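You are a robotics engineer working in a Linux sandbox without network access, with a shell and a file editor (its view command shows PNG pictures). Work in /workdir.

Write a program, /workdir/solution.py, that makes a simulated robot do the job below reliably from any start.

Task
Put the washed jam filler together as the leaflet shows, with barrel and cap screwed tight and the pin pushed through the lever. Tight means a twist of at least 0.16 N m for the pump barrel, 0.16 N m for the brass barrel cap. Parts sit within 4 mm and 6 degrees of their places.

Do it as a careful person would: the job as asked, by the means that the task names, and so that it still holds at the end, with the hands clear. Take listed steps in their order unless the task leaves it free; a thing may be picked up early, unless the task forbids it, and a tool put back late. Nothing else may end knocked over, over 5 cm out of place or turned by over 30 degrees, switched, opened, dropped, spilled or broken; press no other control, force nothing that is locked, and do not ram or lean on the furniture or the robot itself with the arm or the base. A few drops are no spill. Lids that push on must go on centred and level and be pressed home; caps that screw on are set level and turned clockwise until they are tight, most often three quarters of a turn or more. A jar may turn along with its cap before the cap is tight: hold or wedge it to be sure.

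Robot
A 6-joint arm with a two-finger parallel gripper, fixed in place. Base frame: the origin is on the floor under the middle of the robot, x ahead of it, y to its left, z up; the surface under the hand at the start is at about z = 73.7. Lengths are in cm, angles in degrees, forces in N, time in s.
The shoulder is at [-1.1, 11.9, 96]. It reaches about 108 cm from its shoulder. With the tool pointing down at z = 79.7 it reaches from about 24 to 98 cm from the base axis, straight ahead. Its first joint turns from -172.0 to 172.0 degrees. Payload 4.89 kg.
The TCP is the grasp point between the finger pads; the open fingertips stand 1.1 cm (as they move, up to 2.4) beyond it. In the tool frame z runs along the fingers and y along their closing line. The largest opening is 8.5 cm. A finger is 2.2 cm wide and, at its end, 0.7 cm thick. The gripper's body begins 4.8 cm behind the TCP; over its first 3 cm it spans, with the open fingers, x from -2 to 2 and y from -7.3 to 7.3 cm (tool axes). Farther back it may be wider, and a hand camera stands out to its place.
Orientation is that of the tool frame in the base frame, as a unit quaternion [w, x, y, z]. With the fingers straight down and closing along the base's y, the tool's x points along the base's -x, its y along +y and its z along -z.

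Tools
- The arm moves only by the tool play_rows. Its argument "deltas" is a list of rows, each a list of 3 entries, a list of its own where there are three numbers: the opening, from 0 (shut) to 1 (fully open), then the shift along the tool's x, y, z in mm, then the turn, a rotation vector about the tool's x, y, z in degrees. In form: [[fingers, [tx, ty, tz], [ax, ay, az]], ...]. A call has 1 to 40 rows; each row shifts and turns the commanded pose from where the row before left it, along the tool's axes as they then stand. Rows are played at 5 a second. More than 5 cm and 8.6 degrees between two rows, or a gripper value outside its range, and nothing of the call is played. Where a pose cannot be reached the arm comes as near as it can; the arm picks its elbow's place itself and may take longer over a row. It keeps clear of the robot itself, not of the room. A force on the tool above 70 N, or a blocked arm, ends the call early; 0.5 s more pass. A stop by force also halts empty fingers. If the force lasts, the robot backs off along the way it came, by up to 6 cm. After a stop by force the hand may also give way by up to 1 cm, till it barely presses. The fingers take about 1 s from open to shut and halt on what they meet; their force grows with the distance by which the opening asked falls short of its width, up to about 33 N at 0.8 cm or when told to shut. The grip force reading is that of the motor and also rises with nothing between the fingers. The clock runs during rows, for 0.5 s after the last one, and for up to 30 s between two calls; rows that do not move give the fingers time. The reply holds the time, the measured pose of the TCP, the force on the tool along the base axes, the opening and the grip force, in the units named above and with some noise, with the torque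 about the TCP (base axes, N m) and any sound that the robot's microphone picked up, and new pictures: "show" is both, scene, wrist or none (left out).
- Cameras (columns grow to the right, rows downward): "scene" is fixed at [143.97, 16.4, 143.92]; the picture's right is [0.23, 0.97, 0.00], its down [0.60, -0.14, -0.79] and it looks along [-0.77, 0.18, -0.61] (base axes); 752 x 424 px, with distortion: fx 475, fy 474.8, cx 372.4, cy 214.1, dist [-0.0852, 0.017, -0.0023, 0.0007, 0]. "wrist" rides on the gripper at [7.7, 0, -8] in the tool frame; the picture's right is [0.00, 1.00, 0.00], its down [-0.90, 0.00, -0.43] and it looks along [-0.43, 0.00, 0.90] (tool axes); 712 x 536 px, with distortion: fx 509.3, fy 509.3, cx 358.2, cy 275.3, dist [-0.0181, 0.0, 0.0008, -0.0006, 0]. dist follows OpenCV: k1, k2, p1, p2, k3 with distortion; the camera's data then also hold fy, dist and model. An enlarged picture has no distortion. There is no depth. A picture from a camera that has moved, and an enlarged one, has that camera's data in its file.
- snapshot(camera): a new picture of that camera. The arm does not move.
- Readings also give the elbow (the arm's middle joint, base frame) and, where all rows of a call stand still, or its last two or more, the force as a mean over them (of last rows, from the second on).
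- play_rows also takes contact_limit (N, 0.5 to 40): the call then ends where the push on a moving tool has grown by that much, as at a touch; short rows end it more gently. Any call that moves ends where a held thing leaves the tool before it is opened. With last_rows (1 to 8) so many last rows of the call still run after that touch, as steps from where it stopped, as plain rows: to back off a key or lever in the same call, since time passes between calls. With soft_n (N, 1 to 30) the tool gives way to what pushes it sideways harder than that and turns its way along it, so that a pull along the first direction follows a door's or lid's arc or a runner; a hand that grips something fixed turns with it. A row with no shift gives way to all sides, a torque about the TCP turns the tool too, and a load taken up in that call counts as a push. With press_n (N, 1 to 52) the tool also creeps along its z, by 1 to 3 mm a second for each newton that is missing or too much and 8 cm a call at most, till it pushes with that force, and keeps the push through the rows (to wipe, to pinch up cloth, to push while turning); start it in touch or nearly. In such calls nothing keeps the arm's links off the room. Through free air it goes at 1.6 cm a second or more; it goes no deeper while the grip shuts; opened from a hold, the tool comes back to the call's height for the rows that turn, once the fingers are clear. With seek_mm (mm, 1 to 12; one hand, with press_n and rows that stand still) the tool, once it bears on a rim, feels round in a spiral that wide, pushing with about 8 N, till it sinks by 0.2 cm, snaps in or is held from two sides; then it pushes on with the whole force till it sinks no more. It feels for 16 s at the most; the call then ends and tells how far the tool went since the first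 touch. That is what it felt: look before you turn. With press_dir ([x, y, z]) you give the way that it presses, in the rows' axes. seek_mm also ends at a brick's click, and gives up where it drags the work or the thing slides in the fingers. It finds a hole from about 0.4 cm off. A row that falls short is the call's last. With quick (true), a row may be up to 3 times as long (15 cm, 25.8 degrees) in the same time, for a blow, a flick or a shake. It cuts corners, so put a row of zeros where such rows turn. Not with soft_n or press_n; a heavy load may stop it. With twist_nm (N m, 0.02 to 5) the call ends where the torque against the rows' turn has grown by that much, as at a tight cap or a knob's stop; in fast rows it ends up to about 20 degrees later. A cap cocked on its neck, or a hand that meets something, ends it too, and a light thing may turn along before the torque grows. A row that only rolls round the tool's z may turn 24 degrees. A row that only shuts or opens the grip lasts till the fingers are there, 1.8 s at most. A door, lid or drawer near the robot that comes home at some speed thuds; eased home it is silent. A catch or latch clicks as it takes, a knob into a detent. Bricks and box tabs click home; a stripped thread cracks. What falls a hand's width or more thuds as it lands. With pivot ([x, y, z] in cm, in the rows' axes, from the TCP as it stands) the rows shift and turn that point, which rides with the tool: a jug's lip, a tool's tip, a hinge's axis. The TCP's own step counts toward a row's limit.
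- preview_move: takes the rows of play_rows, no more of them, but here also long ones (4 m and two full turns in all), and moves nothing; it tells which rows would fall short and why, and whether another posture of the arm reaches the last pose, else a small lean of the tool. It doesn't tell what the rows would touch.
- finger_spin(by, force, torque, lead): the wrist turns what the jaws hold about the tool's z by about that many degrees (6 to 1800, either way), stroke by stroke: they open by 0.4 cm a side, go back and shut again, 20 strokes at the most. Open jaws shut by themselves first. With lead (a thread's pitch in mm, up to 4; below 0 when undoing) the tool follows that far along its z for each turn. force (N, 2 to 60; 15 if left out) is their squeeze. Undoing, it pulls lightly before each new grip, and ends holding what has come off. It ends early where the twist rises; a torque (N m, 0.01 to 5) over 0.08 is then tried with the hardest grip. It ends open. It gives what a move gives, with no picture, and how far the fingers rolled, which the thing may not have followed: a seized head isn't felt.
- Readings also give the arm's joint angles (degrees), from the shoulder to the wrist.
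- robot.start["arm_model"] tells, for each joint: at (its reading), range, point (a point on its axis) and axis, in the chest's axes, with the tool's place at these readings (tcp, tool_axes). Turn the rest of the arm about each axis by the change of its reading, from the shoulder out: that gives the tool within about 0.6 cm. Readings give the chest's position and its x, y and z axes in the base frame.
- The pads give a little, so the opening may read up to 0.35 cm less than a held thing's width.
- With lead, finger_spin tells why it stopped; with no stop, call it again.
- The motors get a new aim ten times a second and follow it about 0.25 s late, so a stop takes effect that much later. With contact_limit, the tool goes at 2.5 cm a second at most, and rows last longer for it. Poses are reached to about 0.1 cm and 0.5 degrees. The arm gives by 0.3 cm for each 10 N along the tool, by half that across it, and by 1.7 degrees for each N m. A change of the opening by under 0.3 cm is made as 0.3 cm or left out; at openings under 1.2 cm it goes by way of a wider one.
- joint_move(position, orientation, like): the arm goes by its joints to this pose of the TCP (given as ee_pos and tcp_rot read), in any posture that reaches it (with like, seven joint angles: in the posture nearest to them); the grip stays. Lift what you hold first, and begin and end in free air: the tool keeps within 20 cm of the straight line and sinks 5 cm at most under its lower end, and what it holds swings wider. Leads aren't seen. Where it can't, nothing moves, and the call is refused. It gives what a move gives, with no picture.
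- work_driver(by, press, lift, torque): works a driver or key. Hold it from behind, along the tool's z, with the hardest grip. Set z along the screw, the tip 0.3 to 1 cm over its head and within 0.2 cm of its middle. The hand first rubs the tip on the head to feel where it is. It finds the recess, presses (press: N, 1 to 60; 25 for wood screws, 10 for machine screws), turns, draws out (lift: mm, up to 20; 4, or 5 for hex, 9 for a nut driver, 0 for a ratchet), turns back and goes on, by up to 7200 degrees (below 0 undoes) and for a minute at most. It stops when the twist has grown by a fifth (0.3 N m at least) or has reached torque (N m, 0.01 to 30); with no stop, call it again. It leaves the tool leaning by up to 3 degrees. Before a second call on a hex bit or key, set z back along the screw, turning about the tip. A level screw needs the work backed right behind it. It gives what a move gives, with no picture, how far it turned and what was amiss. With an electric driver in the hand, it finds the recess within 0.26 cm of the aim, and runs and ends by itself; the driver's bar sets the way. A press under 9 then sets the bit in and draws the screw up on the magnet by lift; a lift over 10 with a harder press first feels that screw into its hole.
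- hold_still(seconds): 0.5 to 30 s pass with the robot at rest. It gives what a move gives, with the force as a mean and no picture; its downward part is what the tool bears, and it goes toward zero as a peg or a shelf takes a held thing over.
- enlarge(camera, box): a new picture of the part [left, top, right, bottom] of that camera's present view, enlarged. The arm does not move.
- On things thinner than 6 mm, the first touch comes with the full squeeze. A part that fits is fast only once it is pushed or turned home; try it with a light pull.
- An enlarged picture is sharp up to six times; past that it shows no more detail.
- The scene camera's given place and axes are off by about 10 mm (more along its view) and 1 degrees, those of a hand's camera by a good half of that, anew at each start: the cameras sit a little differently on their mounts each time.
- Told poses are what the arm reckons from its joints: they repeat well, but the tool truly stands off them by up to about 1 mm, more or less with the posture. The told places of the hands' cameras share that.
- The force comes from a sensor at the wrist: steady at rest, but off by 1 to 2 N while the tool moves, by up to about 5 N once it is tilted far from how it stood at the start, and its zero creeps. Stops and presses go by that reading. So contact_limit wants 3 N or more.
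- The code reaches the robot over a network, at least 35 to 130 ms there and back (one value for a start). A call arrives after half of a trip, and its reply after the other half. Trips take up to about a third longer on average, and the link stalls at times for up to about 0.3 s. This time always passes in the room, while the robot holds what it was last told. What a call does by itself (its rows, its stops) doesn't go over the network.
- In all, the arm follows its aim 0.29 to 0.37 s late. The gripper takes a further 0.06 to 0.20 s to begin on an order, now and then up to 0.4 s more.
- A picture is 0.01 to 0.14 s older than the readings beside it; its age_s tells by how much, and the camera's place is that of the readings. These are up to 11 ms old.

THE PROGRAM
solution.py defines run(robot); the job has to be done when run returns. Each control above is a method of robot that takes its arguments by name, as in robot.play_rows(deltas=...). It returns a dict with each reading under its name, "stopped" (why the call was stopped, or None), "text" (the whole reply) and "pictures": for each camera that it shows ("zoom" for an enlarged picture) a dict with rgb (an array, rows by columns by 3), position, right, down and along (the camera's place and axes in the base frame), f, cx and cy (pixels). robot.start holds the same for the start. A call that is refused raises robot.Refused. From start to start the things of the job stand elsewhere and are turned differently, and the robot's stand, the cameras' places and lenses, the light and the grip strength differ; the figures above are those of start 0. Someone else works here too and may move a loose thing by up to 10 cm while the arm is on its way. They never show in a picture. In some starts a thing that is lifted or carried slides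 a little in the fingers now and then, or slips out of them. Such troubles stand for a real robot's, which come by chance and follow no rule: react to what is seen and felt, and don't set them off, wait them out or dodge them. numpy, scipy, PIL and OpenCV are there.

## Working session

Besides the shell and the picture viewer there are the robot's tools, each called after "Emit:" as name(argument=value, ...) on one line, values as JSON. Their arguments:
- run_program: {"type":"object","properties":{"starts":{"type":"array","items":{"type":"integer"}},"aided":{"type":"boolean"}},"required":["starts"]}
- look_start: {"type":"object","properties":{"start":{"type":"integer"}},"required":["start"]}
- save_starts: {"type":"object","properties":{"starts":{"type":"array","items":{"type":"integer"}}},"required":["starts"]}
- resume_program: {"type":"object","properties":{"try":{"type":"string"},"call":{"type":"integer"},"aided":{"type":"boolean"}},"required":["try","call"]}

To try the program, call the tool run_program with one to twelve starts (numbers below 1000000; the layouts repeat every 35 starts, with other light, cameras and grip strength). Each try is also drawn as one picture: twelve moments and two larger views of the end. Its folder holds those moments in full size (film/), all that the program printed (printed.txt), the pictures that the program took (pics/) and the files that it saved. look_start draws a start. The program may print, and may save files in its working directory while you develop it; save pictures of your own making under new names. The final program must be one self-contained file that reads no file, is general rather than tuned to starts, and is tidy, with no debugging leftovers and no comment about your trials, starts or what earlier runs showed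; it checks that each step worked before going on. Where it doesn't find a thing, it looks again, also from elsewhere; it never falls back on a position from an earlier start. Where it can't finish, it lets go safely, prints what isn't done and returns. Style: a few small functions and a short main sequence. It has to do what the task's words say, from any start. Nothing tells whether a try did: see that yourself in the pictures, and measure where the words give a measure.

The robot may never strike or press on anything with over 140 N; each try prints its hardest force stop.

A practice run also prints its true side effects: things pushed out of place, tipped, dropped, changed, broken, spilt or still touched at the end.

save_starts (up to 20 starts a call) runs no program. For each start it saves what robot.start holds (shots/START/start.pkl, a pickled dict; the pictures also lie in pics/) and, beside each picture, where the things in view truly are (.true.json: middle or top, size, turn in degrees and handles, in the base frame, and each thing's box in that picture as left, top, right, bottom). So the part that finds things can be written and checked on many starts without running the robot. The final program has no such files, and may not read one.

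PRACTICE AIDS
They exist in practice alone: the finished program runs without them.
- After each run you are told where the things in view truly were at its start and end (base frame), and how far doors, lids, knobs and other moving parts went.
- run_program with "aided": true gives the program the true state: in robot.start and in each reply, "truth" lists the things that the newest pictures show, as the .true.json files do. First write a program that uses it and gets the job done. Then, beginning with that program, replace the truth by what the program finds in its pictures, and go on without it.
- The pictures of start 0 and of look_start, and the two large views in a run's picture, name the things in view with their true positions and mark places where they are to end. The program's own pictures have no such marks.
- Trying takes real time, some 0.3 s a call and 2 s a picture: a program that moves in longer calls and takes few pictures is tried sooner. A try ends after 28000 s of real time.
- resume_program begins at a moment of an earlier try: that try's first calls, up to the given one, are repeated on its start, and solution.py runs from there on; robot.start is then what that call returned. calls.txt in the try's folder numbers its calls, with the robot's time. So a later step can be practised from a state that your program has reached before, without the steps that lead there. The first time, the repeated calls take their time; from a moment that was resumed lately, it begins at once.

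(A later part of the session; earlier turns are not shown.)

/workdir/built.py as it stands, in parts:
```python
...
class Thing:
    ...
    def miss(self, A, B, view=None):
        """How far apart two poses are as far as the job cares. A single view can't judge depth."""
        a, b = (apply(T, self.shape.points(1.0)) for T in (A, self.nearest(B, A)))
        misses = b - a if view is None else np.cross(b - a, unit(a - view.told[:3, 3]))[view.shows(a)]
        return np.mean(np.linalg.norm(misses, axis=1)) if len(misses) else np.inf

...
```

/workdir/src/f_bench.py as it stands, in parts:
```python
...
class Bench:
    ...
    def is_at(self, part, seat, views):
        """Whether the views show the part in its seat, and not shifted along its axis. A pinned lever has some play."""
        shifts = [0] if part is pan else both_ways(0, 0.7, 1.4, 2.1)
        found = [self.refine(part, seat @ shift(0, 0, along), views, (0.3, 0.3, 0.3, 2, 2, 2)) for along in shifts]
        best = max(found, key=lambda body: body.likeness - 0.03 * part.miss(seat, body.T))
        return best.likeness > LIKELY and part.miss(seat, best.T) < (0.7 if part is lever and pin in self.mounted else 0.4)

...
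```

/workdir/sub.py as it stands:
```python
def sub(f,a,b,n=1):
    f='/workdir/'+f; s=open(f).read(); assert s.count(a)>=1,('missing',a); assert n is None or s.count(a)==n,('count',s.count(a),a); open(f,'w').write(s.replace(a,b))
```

```bash
cd /workdir && cp /tmp/src_035/f_bench.py src/f_bench.py && python3 - <<'E'
from sub import sub
sub('src/f_bench.py','body.likeness - 0.03 * part.miss(seat, body.T))','body.likeness - 0.15 * min(part.miss(seat, body.T), 0.6))')
E
./build.sh exp/debug.py; cat sm.sh; cat src/c_vision.py
```

```text
1993 solution.py
# summary of runs: sm.sh 018
for r in /workdir/runs/$1_start*; do echo "## $(basename $r)"; grep -E "^==|DROP|LOOSE|leant|Not tidied|Setback|Failed|Stopped|SLID|seek_mm|stopover|NONE|ound:|Error" $r/log.txt | sed -E 's/ after call / /; s/^ *(#[0-9]+).*seek_mm.*g[0-9.]+\/[0-9.]+ /\1 SEEK /; s/^ plan.*(stopover|NONE).*/\1/; s/^ *(#[0-9]+).*leant.*up to ([0-9]+).*/\1 LEANT \2/; /it was dropped/d; s/^ *held.*SLID/SLID/; s/Setback: //; s/a move ended early .*held thing left.*/SLIP/; s/.*LOOSE/LOOSE/; s/is no longer where it was/gone/' | cut -c1-110 | uniq -c | sed -E 's/^ *1 //; s/^ *([0-9]+) /\1x /; s/== //' | tr '\n' '|'; echo; done


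# ---------------------------------------------------------------- pictures

COLOURS = ["steel", "white", "black", "red", "blue", "yellow", "green", "wood", "ground"]
FAINT, RECOGNISED, LIKELY, SURE = 0.14, 0.33, 0.42, 0.52  # degrees of likeness


class Body:
    """A shape at a pose, in the room or in the tool's frame, and how sure that pose is."""

    def __init__(self, shape, T, doubt=(1, 1, 1, 5, 5, 5), on_tool=False):
        self.shape, self.on_tool, self.likeness = shape, on_tool, 1.0
        self.expect(T, doubt)

    def expect(self, T, doubt):
        self.T, self.prior, self.doubt = T, T, np.r_[doubt[:3], np.radians(doubt[3:])]

    @property
    def middle(self):
        return apply(self.T, self.shape.middle)

    @property
    def foot(self):
        """The height of its lowest point."""
        return apply(self.T, self.shape.points(0.4))[:, 2].min()


def ramp(values, zero, one):
    return np.clip((values - zero) / (one - zero), 0, 1)


class Camera(Body):
    """The true place of a lens against the told one, and the gains that rid its pictures of their colour cast."""

    def __init__(self):
        super().__init__(None, np.eye(4), (0.6, 0.6, 0.6, 0.4, 0.4, 0.4))
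        self.gains = np.ones(3, np.float32)

    def balance(self, views):
        """Takes the palest things in these views for a slightly warm grey."""
        pixels = np.vstack([cv2.blur(view.rgb, (8, 8))[::8, ::8].reshape(-1, 3) for view in views]).astype(np.float32)
        pixels = pixels[(pixels.min(1) > 60) & (pixels.max(1) < 245)]
        palest = pixels[np.argsort(pixels[:, 1] / pixels[:, 2])[:len(pixels) // 4]]
        self.gains = np.median(palest[:, 1:2] / palest, axis=0) * np.float32([1.07, 1, 0.91])


class View:
    """A picture, and the poses of its camera and of the hand."""

    def __init__(self, picture, camera, tool, gap):
        axes = Rotation.from_matrix(np.c_[picture["right"], picture["down"], picture["along"]])
        self.told, self.camera, self.tool = pose(axes.as_matrix(), picture["position"]), camera, tool
        self.f, self.centre, self.rgb = picture["f"], np.array([picture["cx"], picture["cy"]]), picture["rgb"]
        self.size, self.sifted = np.array(self.rgb.shape[1::-1]), False
        self.hand = [Body(fingers(round(gap, 1)), np.eye(4), on_tool=True)]
        if "dist" in picture:
            lens = np.array([[self.f, 0, picture["cx"]], [0, self.f, picture["cy"]], [0, 0, 1]])
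            self.rgb = cv2.undistort(self.rgb, lens, np.array(picture["dist"]))

    def to_lens(self, body=None):
        room = inv(self.told @ self.camera.T)
        return room if body is None else room @ self.tool @ body.T if body.on_tool else room @ body.T

    def pixels(self, points):
        return points[..., :2] / np.maximum(points[..., 2:], 0.5) * self.f + self.centre

    def shows(self, point, border=0):
        pixel = self.pixels(apply(self.to_lens(), point))
        return np.all((pixel > border) & (pixel < self.size - border), axis=-1)

    def slopes(self):
        lab = cv2.GaussianBlur(cv2.cvtColor(self.rgb.astype(np.float32) / 255, cv2.COLOR_RGB2Lab), (0, 0), 1.0)
        return cv2.Sobel(lab, -1, 1, 0, scale=1 / 8), cv2.Sobel(lab, -1, 0, 1, scale=1 / 8)

    def colours(self):
        """How much each pixel looks like each of COLOURS (0 to 255), judged against the wood."""
        rgb = self.rgb * self.camera.gains
        rgb = cv2.GaussianBlur(np.where(self.rgb > 250, rgb.max(2, keepdims=True), rgb), (0, 0), 0.8)
        warm, gold = np.moveaxis(-np.diff(np.log(rgb + 8), axis=2), 2, 0)
        wood = (warm > -0.02) & (warm < 0.6) & (gold > 0.28) & (gold < 0.62) & (rgb[..., 0] > 90)
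        enough = wood.mean() > 0.05
        tint = (warm + gold) / (np.median((warm + gold)[wood]) if enough else 0.7)
        light = rgb.max(2) / (np.median(rgb[wood, 0]) if enough else 190)
        blue = ramp(gold, -0.08, -0.3) * ramp(warm, 0, -0.2)
        green = ramp(warm, -0.08, -0.25) * ramp(gold, 0, 0.15)
        red = ramp(warm - gold, 0.25, 0.55)
        yellow = ramp(gold - 0.6 * warm, 0.38, 0.58) * (1 - green)
        black = ramp(light, 0.55, 0.3) * (1 - green) * (1 - blue) * ramp(tint, 1.2, 0.8)
        steel = ramp(tint, 0.85, 0.5) * (1 - green) * (1 - blue) * ramp(light, 0.15, 0.35)
        white = ramp(tint, 0.75, 0.45) * (1 - green) * (1 - blue) * ramp(light, 0.5, 0.85)
        wood = ramp(tint, 0.5, 0.8) * (1 - yellow) * (1 - red) * (1 - black) * (1 - green)
        return (np.dstack([steel, white, black, red, blue, yellow, green, wood, green + wood]) * 255).astype(np.uint8)

    def lines(self):
        """How strong an edge each pixel has in each of eight directions (0 to 255)."""
        gx, gy = self.slopes
        doubled = np.sum(gy * gy - gx * gx, 2) - 2j * np.sum(gx * gy, 2)
        size = np.sqrt(np.abs(doubled))
        strength = size ** 2 / (size ** 2 + 4) * 255
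        return np.dstack([ramp((doubled * np.exp(-0.25j * np.pi * k)).real / (size ** 2 + 1e-6), 0.5, 0.9) * strength
                          for k in range(8)]).astype(np.uint8)

    def sift(self, old, point):
        """Blanks out what an older view of this point from the same place shows, too."""
        corners = point + 10 * np.array([X, Y, -X, -Y])
        match = cv2.getPerspectiveTransform(*(np.float32(view.pixels(apply(view.to_lens(), corners))) for view in (old, self)))
        before = cv2.warpPerspective(old.rgb, match, self.size, borderMode=cv2.BORDER_REPLICATE)
        ratio = cv2.GaussianBlur(np.log((self.rgb + 40.0) / (before + 40.0)), (0, 0), 1.5)
        change = cv2.GaussianBlur(np.abs(ratio - np.median(ratio, axis=(0, 1))).max(2), (0, 0), 2)
        changed = cv2.dilate(np.uint8(change > 0.06), np.ones((5, 5)))[..., None]
        self.slopes, self.sifted = [slope * changed for slope in self.slopes], True
        self.colours = np.dstack([np.maximum(self.colours[..., :-1], 80) * changed, 255 * (1 - changed)])
        return self

    def covered(self, bodies):
        """A mask of the pixels that these bodies take up."""
        mask = np.zeros(self.size[::-1], np.uint8)
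        for body in bodies:
            for solid in body.shape.solids:
                outline = self.pixels(apply(self.to_lens(body), solid.skin(1.0)[0]))
                cv2.fillConvexPoly(mask, cv2.convexHull(outline.astype(np.int32)), 1)
        return mask

    def uncovered(self, bodies):
        """A mask of the pixels that show neither the fingers nor one of these bodies."""
        return cv2.erode(1 - self.covered(self.hand + bodies), np.ones((7, 7)), borderValue=0)


# ---------------------------------------------------------------- fitting shapes to edges

class Sighting:
    """A body's visible edge points in a view, each with the picture's edges across from it."""

    def __init__(self, body, view, reach, others=()):
        self.body, self.view = body, view
        lens = view.to_lens(body)
        points, tangents = body.shape.edges(inv(lens)[:3, 3], body.shape.spacing)
        seen = apply(lens, points)
        keep = np.all((view.pixels(seen) > 4) & (view.pixels(seen) < view.size - 5), axis=1) & (seen[:, 2] > 2)
        for other in [*view.hand, *others]:
            if other.shape is not body.shape:
                back = inv(view.to_lens(other))
                keep[keep] = ~other.shape.hides(apply(back, seen[keep]), back[:3, 3])
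        self.points, pixels = points[keep], view.pixels(seen[keep])
        self.normals = unit(view.pixels(apply(lens, (points + 0.01 * tangents)[keep])) - pixels)[:, ::-1] * [1, -1]
        self.scale = view.f / np.median(seen[keep, 2]) if keep.any() else 1
        self.owner, self.place, self.strength = np.zeros((3, 0), int)
        if keep.any():
            self._scan(pixels, int(reach * self.scale + 4))

    def _scan(self, pixels, width):
        grid = (pixels[:, None] + self.normals[:, None] * np.arange(-width, width + 1)[:, None]).astype(np.float32)
        gx, gy = (cv2.remap(slope, grid, None, cv2.INTER_LINEAR) for slope in self.view.slopes)
        across = np.linalg.norm(gx * self.normals[:, :1, None] + gy * self.normals[:, 1:, None], axis=2)
        before, peak, after = across[:, :-2], across[:, 1:-1], across[:, 2:]
        at = np.nonzero((peak > before) & (peak >= after) & (peak > 0.3))
        fraction = 0.5 * (before - after)[at] / (before - 2 * peak + after)[at]
        squareness = peak[at] ** 2 / np.sum(gx ** 2 + gy ** 2, 2)[:, 1:-1][at]
        self.owner = at[0]
        self.place = np.sum(pixels * self.normals, 1)[at[0]] + at[1] + 1 - width + fraction
        self.strength = peak[at] / (peak[at] + 2) * squareness ** 6

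    def match(self, tolerance):
        """The points in the lens's frame, their miss in pixels, and how well an edge backs each."""
        seen = apply(self.view.to_lens(self.body), self.points)
        miss = self.place - np.sum(self.view.pixels(seen) * self.normals, 1)[self.owner]
        weight = self.strength * np.exp(-0.5 * (miss / np.hypot(tolerance * self.scale, 0.8)) ** 2)
        total = np.bincount(self.owner, weight, len(seen))
        return seen, np.bincount(self.owner, weight * miss, len(seen)) / (total + 1e-9), total / (total + 0.25)


def adjust(sightings, free, tolerance):
    """One least-squares step of the free bodies and cameras toward the edges."""
    rows, misses = [], []
    for k, body in enumerate(free):
        rows.append(np.zeros((6, len(free), 6)))
        rows[-1][:, k] = np.kron(np.eye(2), body.T[:3, :3]) / body.doubt[:, None]
        misses.append(np.r_[(body.prior - body.T)[:3, 3], rotvec(body.prior @ inv(body.T))] / body.doubt)
    for s in sightings:
        seen, miss, backing = s.match(tolerance)
        weight = np.sqrt(backing / max(1, len(seen) / 150)) / np.hypot(0.03 * s.scale, 1)
        pull = np.c_[s.normals, -np.sum(s.normals * seen[:, :2], 1) / seen[:, 2]] * (weight * s.view.f / seen[:, 2])[:, None]
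        rows.append(np.zeros((len(seen), len(free), 6)))
        misses.append(miss * weight)
        if s.body in free:
            own = pull @ s.view.to_lens(s.body)[:3, :3]
            rows[-1][:, free.index(s.body)] = np.c_[own, np.cross(s.points, own)]
        if s.view.camera in free:
            rows[-1][:, free.index(s.view.camera)] = -np.c_[pull, np.cross(seen, pull)]
    J = np.vstack(rows).reshape(-1, 6 * len(free))
    for body, step in zip(free, np.linalg.solve(J.T @ J, J.T @ np.concatenate(misses)).reshape(-1, 6)):
        body.T = body.T @ pose(cv2.Rodrigues(step[3:])[0], step[:3])


def sight(bodies, views, reach, others):
    return [Sighting(body, view, reach, others) for body in bodies for view in views
            if body.on_tool or view.shows(apply(body.T, body.shape.points(2.0))).any()]


def support(sightings, blanks=8):
    """The share of the edge points that the pictures bear out. The blanks count against too few points."""
    backing = np.concatenate([np.zeros(blanks)] + [s.match(0.03)[2] for s in sightings])
    return float(np.mean(ramp(backing, 0.2, 0.55)))


def fit(bodies, views, reaches=(0.5, 0.2, 0.08), others=(), free=None):
    """Moves the bodies onto their edges, looking ever less far. Returns the support."""
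    for reach in reaches:
        sightings = sight(bodies, views, reach, others)
        for share in (0.5, 0.5, 0.35, 0.25, 0.18, 0.18):
            adjust(sightings, bodies if free is None else free, reach * share)
    return support(sightings)


def colour_match(body, views, others=()):
    """How far the body's visible surface has its colours in the pictures. Steel may mirror the table."""
    spacing, found = round(body.shape.radius / 7, 2), [np.full(1, 0.4)]
    for view, solid in itertools.product(views, [s for s in body.shape.solids if s.drawn]):
        lens, (points, normals) = view.to_lens(body), solid.skin(spacing, 0.5)
        to_eye, up = unit(inv(lens)[:3, 3] - points), view.to_lens()[:3, 2] @ lens[:3, :3]
        facing = np.sum(to_eye * normals, 1)
        mirrors_table = (2 * facing * (normals @ up) < to_eye @ up) & (solid.colour == "steel")
        seen = apply(lens, points)
        keep = (facing > 0.4) & np.all((view.pixels(seen) > 0) & (view.pixels(seen) < view.size - 1), axis=1)
        for other in {body, *view.hand, *others} if keep.any() else ():
            back = inv(view.to_lens(other))
            keep[keep] = ~other.shape.hides(apply(back, seen[keep]), back[:3, 3])
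        u, v = np.round(view.pixels(seen[keep])).astype(int).T
        colours = view.colours[v, u] / 255
        found.append(np.maximum(colours[:, COLOURS.index(solid.colour)], 0.4 * colours[:, -1] * mirrors_table[keep]))
    return float(np.mean(np.concatenate(found)))


def likeness(body, views, others=()):
    """From 0 to 1, how much the pictures look as if the body were there."""
    edges = support(sight([body], views, 0.1, others), body.shape.edge_count * min(len(views), 2) // 4)
    return 1.25 * edges * min(1, 0.25 + 1.5 * colour_match(body, views, others))


# ---------------------------------------------------------------- searching for a shape

class Template:
    """A resting shape seen from above: coloured spots, spots of ground round it, and edges."""

    def __init__(self, shape, rest):
        eye, spots = apply(inv(rest), [0.1, 0.2, 300]), []
        for solid in (s for s in shape.solids if s.drawn):
            points, normals = solid.skin(round(min(shape.radius / 14, 0.6), 2), 0.1)
            points = (points - 0.15 * normals)[(normals @ rest[2, :3] > -0.1) & ~shape.hides(points + 0.05 * normals, eye)]
            spots.append(np.c_[apply(rest, points), np.full(len(points), COLOURS.index(solid.colour))])
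        outline = cv2.convexHull(apply(rest, shape.points(0.5))[:, :2].astype(np.float32))[:, 0]
        ways = np.array([heading(a)[:2] for a in range(15, 360, 30)])
        reach = np.max(outline @ ways.T, axis=0) + 0.5 + shape.radius / 8
        halo = ways * np.min(reach / np.maximum(ways @ ways.T, 1e-3), axis=1)[:, None]
        around = COLOURS.index("wood" if shape.solids[0].colour == "green" else "ground")
        self.spots, self.halo = self.thin(np.vstack(spots), 26), np.c_[halo, np.zeros(12), np.full(12, around)]
        points, tangents = shape.edges(eye, round(shape.radius / 20, 2))
        edges = np.c_[apply(rest, points), apply(rest, points + 0.1 * tangents)]
        self.edges = self.thin(edges[np.abs(tangents @ rest[2, :3]) < 0.95], 70)

    @staticmethod
    def thin(rows, count):
        """So many rows whose points lie far from each other."""
        chosen, gaps = [], np.full(len(rows), np.inf)
        for _ in range(count):
            chosen.append(rows[np.argmax(gaps)])
            gaps = np.minimum(gaps, np.linalg.norm(rows[:, :3] - chosen[-1][:3], axis=1))
        return np.array(chosen)

    def likely(self, places, views, masks):
        """Those places round which the pictures show the most of the shape's colours."""
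        colours, found, seen = np.unique(self.spots[:, 3]).astype(int), 0, 0.2
        middles = places + np.mean(self.spots[:, 2]) * Z
        for view, mask in zip(views, masks):
            u, v = np.clip(view.pixels(apply(view.to_lens(), middles)), 0, view.size - 1).astype(int).T
            found += cv2.blur(view.colours[..., colours].max(2) * mask, (15, 15))[v, u] * mask[v, u].astype(float)
            seen += mask[v, u]
        return places[np.argsort(-found / seen)[:3000]]

    def score(self, guesses, views, masks, tolerance=None):
        """Scores rows of (x, y, z, yaw) by colour, by the ground round them and, given a tolerance, by edges."""
        sums, counts = np.zeros((2, 3, len(guesses)))
        for view, mask in zip(views, masks):
            inside = np.flatnonzero(view.shows(guesses[:, :3], -60))
            probes = [(view.colours, *self._project(spots[:, :3], guesses[inside], view), spots[:, 3])
                      for spots in (self.spots, self.halo)]
            if tolerance and len(inside):
                start, end = (self._project(p, guesses[inside], view) for p in np.hsplit(self.edges, 2))
                width = int(tolerance * view.f / np.linalg.norm(guesses[inside[0], :3] - view.told[:3, 3])) | 1
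                probes.append((cv2.dilate(view.lines, np.ones((width, width))), *start,
                               np.round(np.arctan2(*(end - start)[::-1]) * 8 / np.pi) % 8))
            for k, (picture, *index) in enumerate(probes):
                u, v, layer = (values.astype(int) for values in index)
                sums[k, inside] += np.mean(picture[v, u, layer] * mask[v, u], 1)
                counts[k, inside] += np.mean(mask[v, u], 1)
        return [0.7, 0.3, 1] @ (sums / 255 / (counts + 0.15))

    @staticmethod
    def _project(points, guesses, view):
        lens, (x, y, z) = view.to_lens(), points.T
        terms = np.c_[np.cos(guesses[:, 3]), np.sin(guesses[:, 3]), np.ones(len(guesses))].astype(np.float32)
        places = apply(lens, guesses[:, :3]).astype(np.float32)
        u, v, depth = (terms @ np.array([a * x + b * y, b * x - a * y, c * z], np.float32) + places[:, k:k + 1]
                       for k, (a, b, c) in enumerate(lens[:3, :3]))
        scale = np.float32(view.f) / np.maximum(depth, 1)
        return np.array([np.clip(w * scale + float(c + 0.5), 0, int(n - 1)) for w, c, n in zip((u, v), view.centre, view.size)])


def best_spread(guesses, scores, cell, each, count):
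    """The best guesses, at most so many in each square cell."""
    order = np.argsort(-scores)[:60 * count]
    key = np.floor(guesses[order, :2] / cell) @ [1, 1000]
    grouped = np.argsort(key, kind="stable")
    rank = np.arange(len(key)) - np.searchsorted(key[grouped], key[grouped])
    return guesses[order[np.sort(grouped[rank < each])[:count]]]


def search(shape, rest, views, masks, ground, lifts=(0,), round_=False, count=4):
    """Likely poses of a resting shape, from coarse to fine. ground(step) gives the places to try."""
    template, step = Template(shape, rest), max(0.5, shape.radius / 8)
    yaw_step = 0 if round_ else 2 * np.pi / np.clip(round(6 * shape.radius / step), 16, 36)
    places = template.likely(ground(step) + np.median(lifts) * Z, views, masks)
    yaws = np.arange(0, 6.28, yaw_step or 7)
    guesses = np.c_[np.repeat(places, len(yaws), 0), np.tile(yaws, len(places))]
    scores = np.concatenate([template.score(chunk, views, masks) for chunk in np.array_split(guesses, 1 + len(guesses) // 8000)])
    guesses = best_spread(guesses, scores, 6 * step, 3 if round_ else 20, 400)
    cell = np.array([step, step, np.ptp(lifts), yaw_step])
    while cell[0] > 0.2:
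        cell /= 2
        guesses = (guesses[:, None] + list(itertools.product(*[{-size / 2, size / 2} for size in cell]))).reshape(-1, 4)
        guesses = best_spread(guesses, template.score(guesses, views, masks, cell[0]), 3, 40, 300)
    found = []
    while len(guesses) and len(found) < count:
        found += [shift(guesses[0, :3]) @ turn(Z, np.degrees(guesses[0, 3]) + flip) @ rest
                  for flip in ([0] if round_ else [0, 180])]
        gaps = guesses - guesses[0]
        guesses = guesses[(np.hypot(gaps[:, 0], gaps[:, 1]) > 1.2) | (np.cos(2 * gaps[:, 3]) < 0.3)]
    return found


def resting(shape, T):
    """This attitude of the shape, set down on z = 0 with its middle over the origin."""
    return shift(-apply(T, shape.middle)[:2], -apply(T, shape.points(0.3))[:, 2].min()) @ T


def plan_of(views, masks, height):
    """Maps of a level plane, a cm to the pixel: how far any picture shows bare ground there, and where one looks."""
    x, y = np.meshgrid(*[np.arange(-160.0, 161)] * 2)
    bare, seen = 0, 0
    for view, mask in zip(views, masks):
        pixels = view.pixels(apply(view.to_lens(), np.dstack([x, y, 0 * x + height]))).astype(np.float32)
        mask = cv2.remap(mask, pixels, None, cv2.INTER_NEAREST)
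        bare = np.maximum(bare, mask * cv2.remap(view.colours[..., -1] / 255, pixels, None, cv2.INTER_LINEAR))
        seen = np.maximum(seen, mask)
    return bare ** 2, seen


def best_rectangle(plan, size, height, border=0):
    """The pose of a rectangle that has the most of the map inside, and the least in a border round it."""
    found = []
    for yaw in range(180):
        turned = cv2.warpAffine(plan, cv2.getRotationMatrix2D((160, 160), yaw, 1), plan.shape)
        inner, outer = (cv2.boxFilter(turned, -1, tuple(np.add(size, 2 * more)), normalize=False) for more in (0, border))
        _, score, _, place = cv2.minMaxLoc(3 * inner - 2 * outer)
        found.append((score, yaw, place))
    _, yaw, place = max(found)
    return turn(Z, yaw) @ shift(place[0] - 160.5, place[1] - 160.5, height)


def find_table(views, height):
    bare, seen = plan_of(views, [view.uncovered([]) for view in views], height)
    return best_rectangle(bare - 0.15 * seen, 2 * TABLE_HALF, height)
```

Emit:
run_program(starts=[468,471,97,132,167,447,46,482])

```text
start 468: the program ran to its end; ended at 1306 s after 521 calls; force stops 0; side effects: none; picture: runs/037_start468/film.png
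truly, at the start (base frame, cm): jam filler base middle [69.2, 33.6, 84.0], turned 133.0 degrees; black drip pan middle [57.6, 53.6, 75.8], turned -144.0 degrees; filling nozzle middle [75.2, 16.7, 76.0], turned 3.0 degrees; red valve middle [80.7, 47.7, 76.5], turned -2.0 degrees; pump spring middle [57.1, 44.7, 76.7], turned 52.0 degrees; white piston middle [55.3, 63.9, 77.7], turned 62.0 degrees; pump lever middle [102.7, 15.3, 76.1], turned -5.0 degrees; pivot pin middle [95.1, 4.0, 75.6], turned 86.0 degrees; jam hopper middle [66.4, -0.8, 80.9], turned -121.0 degrees; orange hopper lid middle [85.9, -4.2, 76.5], turned -149.0 degrees; pump barrel middle [41.0, 65.2, 77.3], turned 10.0 degrees; brass barrel cap middle [51.2, 38.1, 75.7], turned 134.0 degrees; jam filler leaflet middle [26.9, 35.2, 88.1], turned 141.0 degrees
truly, at the end (base frame, cm): jam filler base middle [69.2, 33.5, 84.0], turned 133.0 degrees; black drip pan middle [75.0, 41.6, 77.0], turned -47.0 degrees; filling nozzle middle [73.6, 40.5, 79.3], turned 135.0 degrees; white piston middle [67.5, 34.8, 88.5], turned 40.0 degrees; pump lever middle [67.8, 34.6, 91.9], turned 133.0 degrees; pivot pin middle [73.3, 29.9, 91.9], turned 133.0 degrees; jam hopper middle [60.6, 28.2, 86.9], turned -93.0 degrees; orange hopper lid middle [60.5, 28.2, 93.8], turned -123.0 degrees; pump barrel middle [67.6, 34.7, 84.4], turned -134.0 degrees; brass barrel cap middle [67.6, 34.7, 87.7], turned 107.0 degrees; green hopper stand middle [72.3, 11.6, 75.6], turned 146.0 degrees; green drying rack middle [89.2, 20.8, 76.2], turned 146.0 degrees
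The jam filler is put together.

start 471: the program ran to its end; ended at 1254 s after 492 calls; force stops 0; side effects: none; picture: runs/037_start471/film.png
truly, at the start (base frame, cm): jam filler base middle [22.4, 72.6, 82.1], turned -1.0 degrees; black drip pan middle [2.3, 60.8, 73.9], turned -146.0 degrees; filling nozzle middle [46.7, 91.1, 74.1], turned -97.0 degrees; red valve middle [35.5, 79.9, 74.6], turned -176.0 degrees; pump spring middle [19.9, 93.5, 74.8], turned 124.0 degrees; white piston middle [-1.2, 70.3, 75.8], turned -72.0 degrees; pump lever middle [60.0, 75.0, 74.3], turned -10.0 degrees; pivot pin middle [36.9, 71.9, 73.8], turned -152.0 degrees; jam hopper middle [41.7, 57.3, 79.0], turned 21.0 degrees; orange hopper lid middle [59.6, 56.1, 74.6], turned -119.0 degrees; pump barrel middle [5.1, 90.9, 75.4], turned -150.0 degrees; brass barrel cap middle [1.2, 81.6, 73.8], turned 103.0 degrees; jam filler leaflet middle [-6.9, 45.3, 86.3], turned 179.0 degrees
truly, at the end (base frame, cm): jam filler base middle [22.4, 72.6, 82.1], turned -1.0 degrees; black drip pan middle [24.2, 62.7, 75.1], turned 179.0 degrees; white piston middle [24.4, 72.9, 86.6], turned -89.0 degrees; pump lever middle [24.2, 72.9, 90.1], turned -2.0 degrees; pivot pin middle [16.9, 72.2, 90.1], turned 0.0 degrees; jam hopper middle [24.7, 82.3, 85.0], turned 40.0 degrees; orange hopper lid middle [24.6, 82.3, 92.0], turned -84.0 degrees; pump barrel middle [24.4, 72.9, 82.5], turned 162.0 degrees; brass barrel cap middle [24.4, 72.9, 85.8], turned 75.0 degrees; jam filler leaflet middle [-6.9, 45.0, 86.3], turned 180.0 degrees
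The jam filler is put together.

start 97: the program ran to its end; ended at 1165 s after 493 calls; force stops 0; side effects: none; picture: runs/037_start97/film.png
truly, at the start (base frame, cm): jam filler base middle [30.6, 81.1, 84.0], turned 179.0 degrees; black drip pan middle [-4.5, 66.1, 75.8], turned 135.0 degrees; filling nozzle middle [49.7, 79.4, 76.6], turned -115.0 degrees; red valve middle [16.0, 64.2, 76.5], turned -114.0 degrees; pump spring middle [27.9, 58.4, 76.7], turned 109.0 degrees; white piston middle [7.2, 76.7, 77.7], turned 33.0 degrees; pump lever middle [56.0, 63.1, 75.9], turned -91.0 degrees; pivot pin middle [70.4, 80.7, 75.7], turned -153.0 degrees; jam hopper middle [46.3, 64.7, 81.4], turned 173.0 degrees; orange hopper lid middle [67.7, 67.7, 76.5], turned -83.0 degrees; pump barrel middle [6.0, 67.7, 77.3], turned -48.0 degrees; brass barrel cap middle [-9.4, 76.7, 75.7], turned 82.0 degrees
truly, at the end (base frame, cm): jam filler base middle [30.6, 81.1, 84.0], turned 179.0 degrees; black drip pan middle [28.8, 90.8, 77.0], turned -1.0 degrees; filling nozzle middle [28.8, 89.1, 79.3], turned 178.0 degrees; white piston middle [28.6, 80.8, 88.5], turned 18.0 degrees; pump lever middle [28.8, 80.6, 92.0], turned 180.0 degrees; pivot pin middle [36.1, 81.5, 92.0], turned 176.0 degrees; jam hopper middle [28.4, 71.2, 86.9], turned -177.0 degrees; orange hopper lid middle [28.3, 71.1, 93.9], turned -65.0 degrees; pump barrel middle [28.6, 80.8, 84.4], turned 21.0 degrees; brass barrel cap middle [28.6, 80.8, 87.7], turned 54.0 degrees; jam filler leaflet middle [0.6, 49.4, 88.2], turned 178.0 degrees
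The jam filler is put together.

start 132: the program ran to its end; ended at 1184 s after 497 calls; force stops 0; side effects: none; picture: runs/037_start132/film.png
truly, at the start (base frame, cm): jam filler base middle [30.6, 81.1, 82.7], turned 179.0 degrees; black drip pan middle [-4.5, 66.1, 74.5], turned 135.0 degrees; filling nozzle middle [49.7, 79.4, 75.3], turned -115.0 degrees; red valve middle [16.0, 64.2, 75.2], turned -114.0 degrees; pump spring middle [27.9, 58.4, 75.4], turned 109.0 degrees; white piston middle [7.2, 76.7, 76.4], turned 33.0 degrees; pump lever middle [56.0, 63.1, 74.6], turned -91.0 degrees; pivot pin middle [70.4, 80.7, 74.4], turned -153.0 degrees; jam hopper middle [46.3, 64.7, 80.1], turned 173.0 degrees; orange hopper lid middle [67.7, 67.7, 75.2], turned -83.0 degrees; pump barrel middle [6.0, 67.7, 76.0], turned -48.0 degrees; brass barrel cap middle [-9.4, 76.7, 74.4], turned 82.0 degrees; jam filler leaflet middle [0.6, 49.4, 86.9], turned 178.0 degrees
truly, at the end (base frame, cm): jam filler base middle [30.6, 81.1, 82.7], turned 179.0 degrees; black drip pan middle [28.8, 90.8, 75.7], turned -1.0 degrees; filling nozzle middle [28.7, 89.1, 78.0], turned 178.0 degrees; white piston middle [28.6, 80.8, 87.2], turned 22.0 degrees; pump lever middle [28.8, 80.8, 90.7], turned 178.0 degrees; pivot pin middle [36.1, 81.5, 90.7], turned -180.0 degrees; jam hopper middle [28.4, 71.3, 85.6], turned -173.0 degrees; orange hopper lid middle [28.3, 71.3, 92.6], turned -60.0 degrees; pump barrel middle [28.6, 80.8, 83.1], turned 2.0 degrees; brass barrel cap middle [28.6, 80.8, 86.4], turned 55.0 degrees; jam filler leaflet middle [0.6, 49.4, 86.9], turned 178.0 degrees
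The jam filler is put together.

start 167: the program ran to its end; ended at 1186 s after 488 calls; force stops 0; side effects: none; picture: runs/037_start167/film.png
truly, at the start (base frame, cm): jam filler base middle [30.6, 81.1, 82.4], turned 179.0 degrees; black drip pan middle [-4.5, 66.1, 74.2], turned 135.0 degrees; filling nozzle middle [49.7, 79.4, 75.0], turned -115.0 degrees; red valve middle [16.0, 64.2, 74.9], turned -114.0 degrees; pump spring middle [27.9, 58.4, 75.1], turned 109.0 degrees; white piston middle [7.2, 76.7, 76.1], turned 33.0 degrees; pump lever middle [56.0, 63.1, 74.2], turned -91.0 degrees; pivot pin middle [70.4, 80.7, 74.1], turned -153.0 degrees; jam hopper middle [46.3, 64.7, 79.8], turned 173.0 degrees; orange hopper lid middle [67.7, 67.7, 74.9], turned -83.0 degrees; pump barrel middle [6.0, 67.7, 75.7], turned -48.0 degrees; brass barrel cap middle [-9.4, 76.7, 74.1], turned 82.0 degrees; green hopper stand middle [46.3, 64.7, 74.0], turned 173.0 degrees
truly, at the end (base frame, cm): jam filler base middle [30.6, 81.1, 82.4], turned 179.0 degrees; black drip pan middle [28.8, 90.8, 75.4], turned -1.0 degrees; filling nozzle middle [28.7, 89.1, 77.7], turned 178.0 degrees; white piston middle [28.6, 80.8, 86.9], turned 21.0 degrees; pump lever middle [28.8, 80.8, 90.3], turned 178.0 degrees; pivot pin middle [36.1, 81.5, 90.3], turned 5.0 degrees; jam hopper middle [28.4, 71.2, 85.3], turned -172.0 degrees; orange hopper lid middle [28.4, 71.1, 92.2], turned -61.0 degrees; pump barrel middle [28.6, 80.8, 82.8], turned 5.0 degrees; brass barrel cap middle [28.6, 80.8, 86.1], turned 53.0 degrees; jam filler leaflet middle [0.6, 49.4, 86.5], turned 178.0 degrees
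The jam filler is put together.

start 447: the program ran to its end; ended at 1249 s after 513 calls; force stops 0; side effects: none; picture: runs/037_start447/film.png
truly, at the start (base frame, cm): jam filler base middle [30.6, 81.1, 82.7], turned 179.0 degrees; black drip pan middle [-4.5, 66.1, 74.5], turned 135.0 degrees; filling nozzle middle [49.7, 79.4, 75.3], turned -115.0 degrees; red valve middle [16.0, 64.2, 75.2], turned -114.0 degrees; pump spring middle [27.9, 58.4, 75.4], turned 109.0 degrees; white piston middle [7.2, 76.7, 76.4], turned 33.0 degrees; pump lever middle [56.0, 63.1, 74.6], turned -91.0 degrees; pivot pin middle [70.4, 80.7, 74.4], turned -153.0 degrees; jam hopper middle [46.3, 64.7, 80.1], turned 173.0 degrees; orange hopper lid middle [67.7, 67.7, 75.2], turned -83.0 degrees; pump barrel middle [6.0, 67.7, 76.0], turned -48.0 degrees; brass barrel cap middle [-9.4, 76.7, 74.4], turned 82.0 degrees
truly, at the end (base frame, cm): jam filler base middle [30.6, 81.1, 82.7], turned 179.0 degrees; black drip pan middle [28.8, 90.9, 75.7], turned -1.0 degrees; filling nozzle middle [28.7, 89.2, 78.0], turned 178.0 degrees; white piston middle [28.5, 80.8, 87.2], turned 28.0 degrees; pump lever middle [28.8, 80.8, 90.7], turned 178.0 degrees; pivot pin middle [36.1, 81.5, 90.7], turned -180.0 degrees; jam hopper middle [28.3, 71.2, 85.6], turned -168.0 degrees; orange hopper lid middle [28.3, 71.2, 92.6], turned -66.0 degrees; pump barrel middle [28.5, 80.8, 83.1], turned 23.0 degrees; brass barrel cap middle [28.5, 80.8, 86.4], turned 49.0 degrees; jam filler leaflet middle [0.6, 49.4, 86.9], turned 178.0 degrees
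The jam filler is put together.

start 46: the program ran to its end; ended at 1451 s after 590 calls; force stops 0; side effects: none; picture: runs/037_start46/film.png
truly, at the start (base frame, cm): jam filler base middle [23.7, 65.2, 82.7], turned -178.0 degrees; black drip pan middle [8.3, 60.7, 74.4], turned 56.0 degrees; filling nozzle middle [35.2, 67.5, 74.7], turned 174.0 degrees; red valve middle [0.8, 73.2, 75.1], turned 78.0 degrees; pump spring middle [7.7, 74.1, 75.3], turned -176.0 degrees; white piston middle [-3.4, 61.4, 76.4], turned 107.0 degrees; pump lever middle [56.3, 63.9, 74.5], turned 5.0 degrees; pivot pin middle [48.9, 82.9, 74.3], turned -74.0 degrees; jam hopper middle [35.6, 37.0, 79.5], turned -67.0 degrees; orange hopper lid middle [61.7, 39.9, 75.2], turned 161.0 degrees; pump barrel middle [-12.8, 51.9, 76.0], turned 133.0 degrees; brass barrel cap middle [-15.4, 76.1, 74.4], turned 6.0 degrees
truly, at the end (base frame, cm): jam filler base middle [23.7, 65.2, 82.7], turned -178.0 degrees; black drip pan middle [21.3, 74.8, 75.6], turned 3.0 degrees; filling nozzle middle [21.3, 73.1, 77.9], turned -177.0 degrees; white piston middle [21.7, 64.7, 87.2], turned 82.0 degrees; pump lever middle [21.9, 64.8, 90.6], turned -177.0 degrees; pivot pin middle [29.1, 66.0, 90.6], turned 0.0 degrees; jam hopper middle [22.1, 55.2, 85.5], turned -49.0 degrees; orange hopper lid middle [22.1, 55.2, 92.5], turned -169.0 degrees; pump barrel middle [21.7, 64.8, 83.1], turned -36.0 degrees; brass barrel cap middle [21.7, 64.8, 86.3], turned -23.0 degrees; green hopper stand middle [41.6, 54.6, 74.2], turned -178.0 degrees; green drying rack middle [51.0, 72.9, 74.8], turned -175.0 degrees
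The jam filler is put together.

start 482: the program ran to its end; ended at 1299 s after 532 calls; force stops 0; side effects: none; picture: runs/037_start482/film.png
truly, at the start (base frame, cm): jam filler base middle [30.6, 81.1, 82.5], turned 179.0 degrees; black drip pan middle [-4.5, 66.1, 74.2], turned 135.0 degrees; filling nozzle middle [49.7, 79.4, 75.0], turned -115.0 degrees; red valve middle [16.0, 64.2, 74.9], turned -114.0 degrees; pump spring middle [27.9, 58.4, 75.1], turned 109.0 degrees; white piston middle [7.2, 76.7, 76.2], turned 33.0 degrees; pump lever middle [56.0, 63.1, 74.3], turned -91.0 degrees; pivot pin middle [70.4, 80.7, 74.1], turned -153.0 degrees; jam hopper middle [46.3, 64.7, 79.8], turned 173.0 degrees; orange hopper lid middle [67.7, 67.7, 75.0], turned -83.0 degrees; pump barrel middle [6.0, 67.7, 75.8], turned -48.0 degrees; brass barrel cap middle [-9.4, 76.7, 74.2], turned 82.0 degrees
truly, at the end (base frame, cm): jam filler base middle [30.6, 81.1, 82.5], turned 179.0 degrees; black drip pan middle [28.8, 90.8, 75.4], turned -2.0 degrees; filling nozzle middle [28.8, 89.1, 77.7], turned 178.0 degrees; white piston middle [28.6, 80.8, 87.0], turned 25.0 degrees; pump lever middle [28.8, 80.8, 90.4], turned 179.0 degrees; pivot pin middle [36.1, 81.5, 90.4], turned 177.0 degrees; jam hopper middle [28.4, 71.3, 85.3], turned -171.0 degrees; orange hopper lid middle [28.3, 71.3, 92.3], turned -62.0 degrees; pump barrel middle [28.6, 80.8, 82.9], turned 7.0 degrees; brass barrel cap middle [28.6, 80.8, 86.1], turned 54.0 degrees; jam filler leaflet middle [0.6, 49.4, 86.6], turned 178.0 degrees
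The jam filler is put together.
```

```bash
cd /workdir && ./sm.sh 037; python3 exp/ins.py lever 037 | cut -c1-200 | head -60; ls runs/037_start46; cat runs/037_start46/printed.txt | head
```

```text
## 037_start132
pan 37|nozzle 63|valve 89|spring 114|barrel 139|2x stopover|piston 266|cap 291|lever 373|pin 399|stopover|hopper 444|lid 470|
## 037_start167
pan 37|nozzle 62|valve 88|spring 113|barrel 138|2x stopover|piston 256|cap 281|lever 361|pin 390|stopover|hopper 435|lid 461|
## 037_start447
pan 37|nozzle 63|valve 89|spring 114|barrel 139|2x stopover|piston 276|cap 301|lever 389|pin 415|stopover|hopper 460|lid 486|
## 037_start46
pan 37|nozzle 62|valve 88|spring 113|barrel 138|stopover|piston 261|cap 286|2x the cap did not come up.|lever 432|pin 458|stopover|the fingers missed the pin.|stopover|SLIP|hopper 537|lid 563|
## 037_start468
pan 37|nozzle 62|valve 89|spring 114|barrel 139|stopover|the barrel did not come up.|piston 279|cap 304|lever 410|pin 442|hopper 468|lid 494|
## 037_start471
pan 37|nozzle 62|NONE|valve 109|spring 134|barrel 159|stopover|piston 258|cap 283|lever 372|pin 398|hopper 425|lid 451|
## 037_start482
pan 37|nozzle 63|valve 89|spring 114|barrel 139|2x stopover|piston 257|cap 282|SLIP|lever 398|pin 424|stopover|the pin does not sit well in the fingers.|#468 SEEK the tool went since the first touch: [-0.02, -0.55, -0.03] stopped in row 8: it sank and bears again|hopper 479|lid 505|
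## 037_start97
pan 37|nozzle 63|valve 89|spring 114|barrel 139|2x stopover|piston 257|cap 282|lever 363|pin 395|stopover|hopper 440|lid 466|
037_start132 tilt 14 [-1.99  0.    9.7 ] 36.6 -0.00/0N -0.13/3N
037_start167 tilt 14 [-1.99  0.    9.7 ] 20.7 !1.19/1N 1.20/4N
037_start447 tilt 14 [-1.99  0.    9.7 ] 37.7 0.04/1N -0.13/1N
037_start46 tilt 0 [-2.04  0.    6.2 ] 41.1 -0.09/1N -0.09/3N
037_start468 tilt 14 [-1.99  0.    4.1 ] 42.4 !0.63/1N !0.61/2N
037_start471 tilt 14 [-1.99  0.    5.7 ] 35.1 !0.22/2N !0.19/2N
037_start482 tilt 14 [-1.99  0.    9.7 ] 28.1 -0.00/1N -0.18/1N
037_start97 tilt 14 [-1.99  0.    9.7 ] 26.2 !1.83/1N 1.74/1N
calls.txt
film
film.png
log.pkl
log.txt
mark.pkl
pics
printed.txt
solution.py
The jam filler is put together.
```

View /workdir/runs/037_start97/film.png

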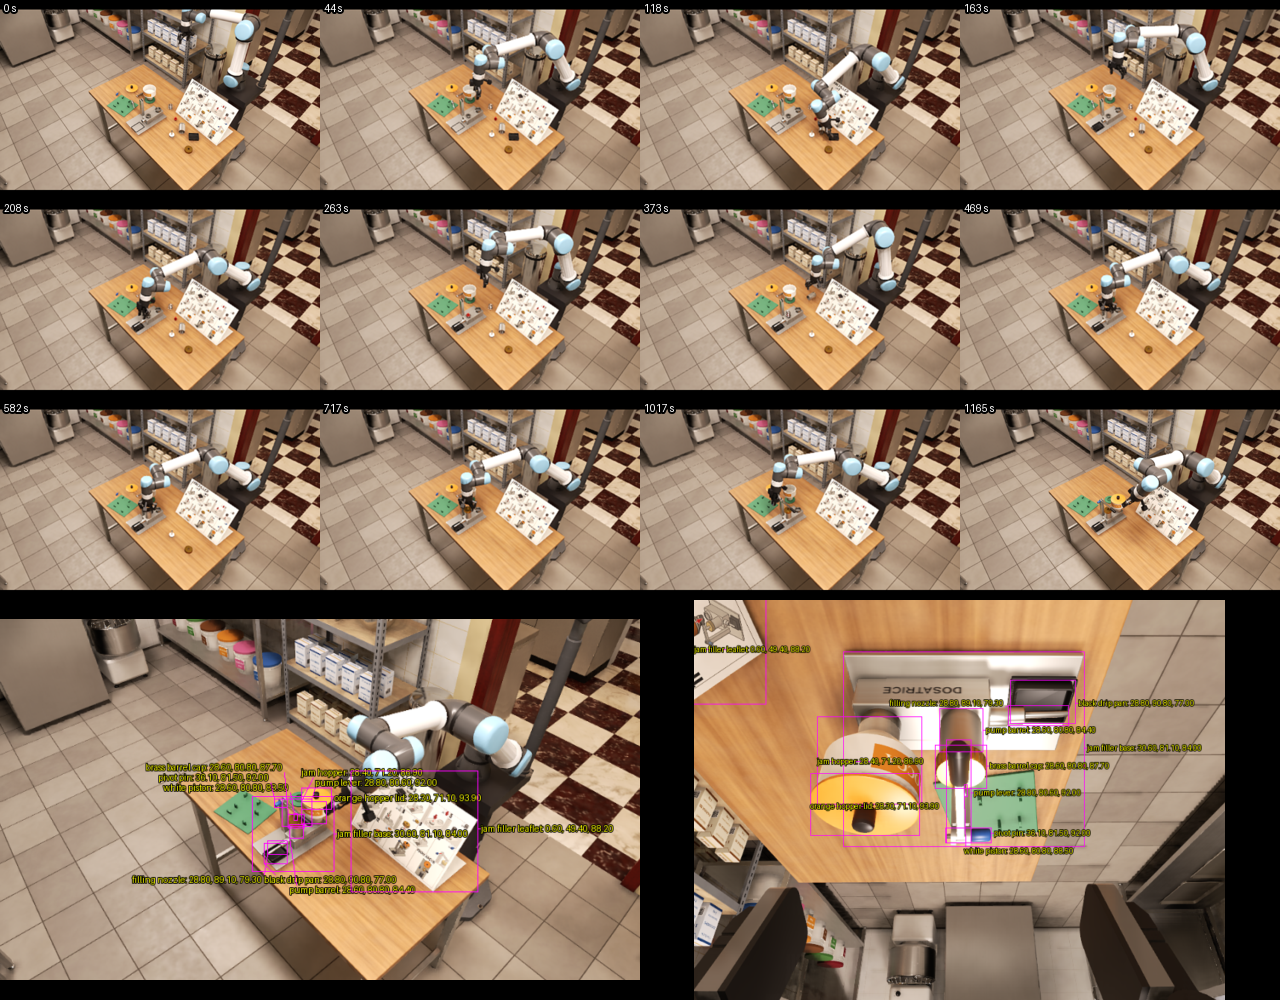

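```bash
cd /workdir && for r in 46 468; do echo "### $r"; grep -B5 -A0 "did not come up" runs/037_start$r/log.txt | cut -c1-260; done; echo; grep -B9 "missed the pin" runs/037_start46/log.txt | cut -c1-200; echo;  grep -B8 "not sit well" runs/037_start482/log.txt | cut -c1-200
```

```text
### 46
  #294 t694 play11 {'contact_limit': 5} p[-15.4, 76.19, 75.86] F[0.1, -0.5, 0.5] M[0.09, 0.02, 0.04] g7.65/0.1 
  #295 look
 fit cap 0.85 [-15.38  76.21  74.53] z[-0.    0.01  1.  ] [295] True 
  #296 t696 play3  p[-15.39, 76.19, 75.87] F[0.02, -0.44, 0.69] M[0.08, 0.07, 0.05] g5.55/40.4 
  #297 t698 play8 {'contact_limit': 15} p[-15.4, 76.14, 78.86] F[0.0, -1.1, -0.5] M[0.2, 0.02, -0.02] g4.55/0.2 stopped in row 8: the held thing left the tool; the commanded pose is now the measured one
Setback: the cap did not come up.
--
  #326 t782 play11 {'contact_limit': 5} p[-15.36, 76.17, 75.96] F[-0.5, -0.8, -0.3] M[0.15, -0.05, 0.02] g7.65/0.1 
  #327 look
 fit cap 0.84 [-15.39  76.18  74.51] z[-0.    0.01  1.  ] [327] True 
  #328 t785 play3  p[-15.36, 76.16, 75.98] F[-0.22, -0.84, 0.0] M[0.14, 0.04, 0.04] g5.6/40.4 
  #329 t786 play8 {'contact_limit': 15} p[-15.37, 76.14, 78.29] F[-0.3, -1.4, -0.1] M[0.21, -0.05, 0.0] g3.45/0.9 stopped in row 6: the held thing left the tool; the commanded pose is now the measured one
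Setback: the cap did not come up.
### 468
  #166 t401 play11 {'contact_limit': 5} p[39.23, 67.21, 81.18] F[0.3, -0.1, -0.3] M[-0.01, 0.03, 0.03] g6.91/0.0 
  #167 look
 fit barrel 0.69 [39.35 67.32 78.41] z[0.01 0.01 1.  ] [167] True 
  #168 t403 play3  p[39.23, 67.21, 81.2] F[0.01, -0.33, -0.07] M[0.01, 0.04, 0.03] g4.83/41.0 
  #169 t406 play8 {'contact_limit': 15} p[39.21, 67.25, 84.16] F[-1.1, -2.9, 6.1] M[0.07, 0.07, 0.0] g3.52/3.3 stopped in row 8: the held thing left the tool; the commanded pose is now the measured one
Setback: the barrel did not come up.

  #464 t1143 play4  p[49.04, 80.07, 80.59] F[0.7, 0.3, 0.0] M[-0.02, 0.1, 0.08] g7.45/0.1 
  #465 look
 fit pin 0.73 [49.02 82.81 74.47] z[-0.96 -0.29  0.01] [465] True 
  #466 t1146 play12 {'contact_limit': 5} p[48.87, 82.62, 76.1] F[0.5, -0.2, 0.2] M[0.04, 0.11, 0.02] g7.45/0.0 
  #467 look
 fit pin 0.73 [49.03 82.76 74.51] z[-0.95 -0.32  0.02] [467] True 
  #468 t1148 play3  p[48.91, 82.6, 76.26] F[0.8, -0.44, 1.7] M[0.0, 0.11, 0.06] g2.55/41.1 
  #469 t1150 play3  p[48.89, 82.59, 76.2] F[0.65, 0.23, 0.15] M[-0.01, 0.11, 0.06] g7.4/0.0 
  #470 t1153 play8  p[49.06, 80.12, 80.46] F[0.6, 0.0, -1.4] M[0.09, 0.11, 0.06] g7.4/0.1 
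Setback: the fingers missed the pin.

  #431 look
 fit pin 0.69 [70.48 80.63 74.  ] z[-0.44  0.9   0.01] [431] True 
  #432 t1057 play12 {'contact_limit': 5} p[70.55, 78.92, 76.47] F[-0.2, 0.3, -1.3] M[0.15, -0.04, 0.08] g2.54/0.1 
  #433 look
 fit pin 0.72 [70.52 80.65 73.86] z[-0.47  0.88  0.04] [433] True 
  #434 t1059 play3  p[70.55, 78.92, 76.48] F[-0.05, 0.32, -1.47] M[0.14, -0.03, 0.08] g0.59/26.4 
  #435 t1061 play8 {'contact_limit': 15} p[70.55, 78.93, 79.4] F[0.2, 0.5, -1.5] M[0.12, 0.03, 0.11] g0.59/26.3 
  #436 look
Setback: the pin does not sit well in the fingers.
```

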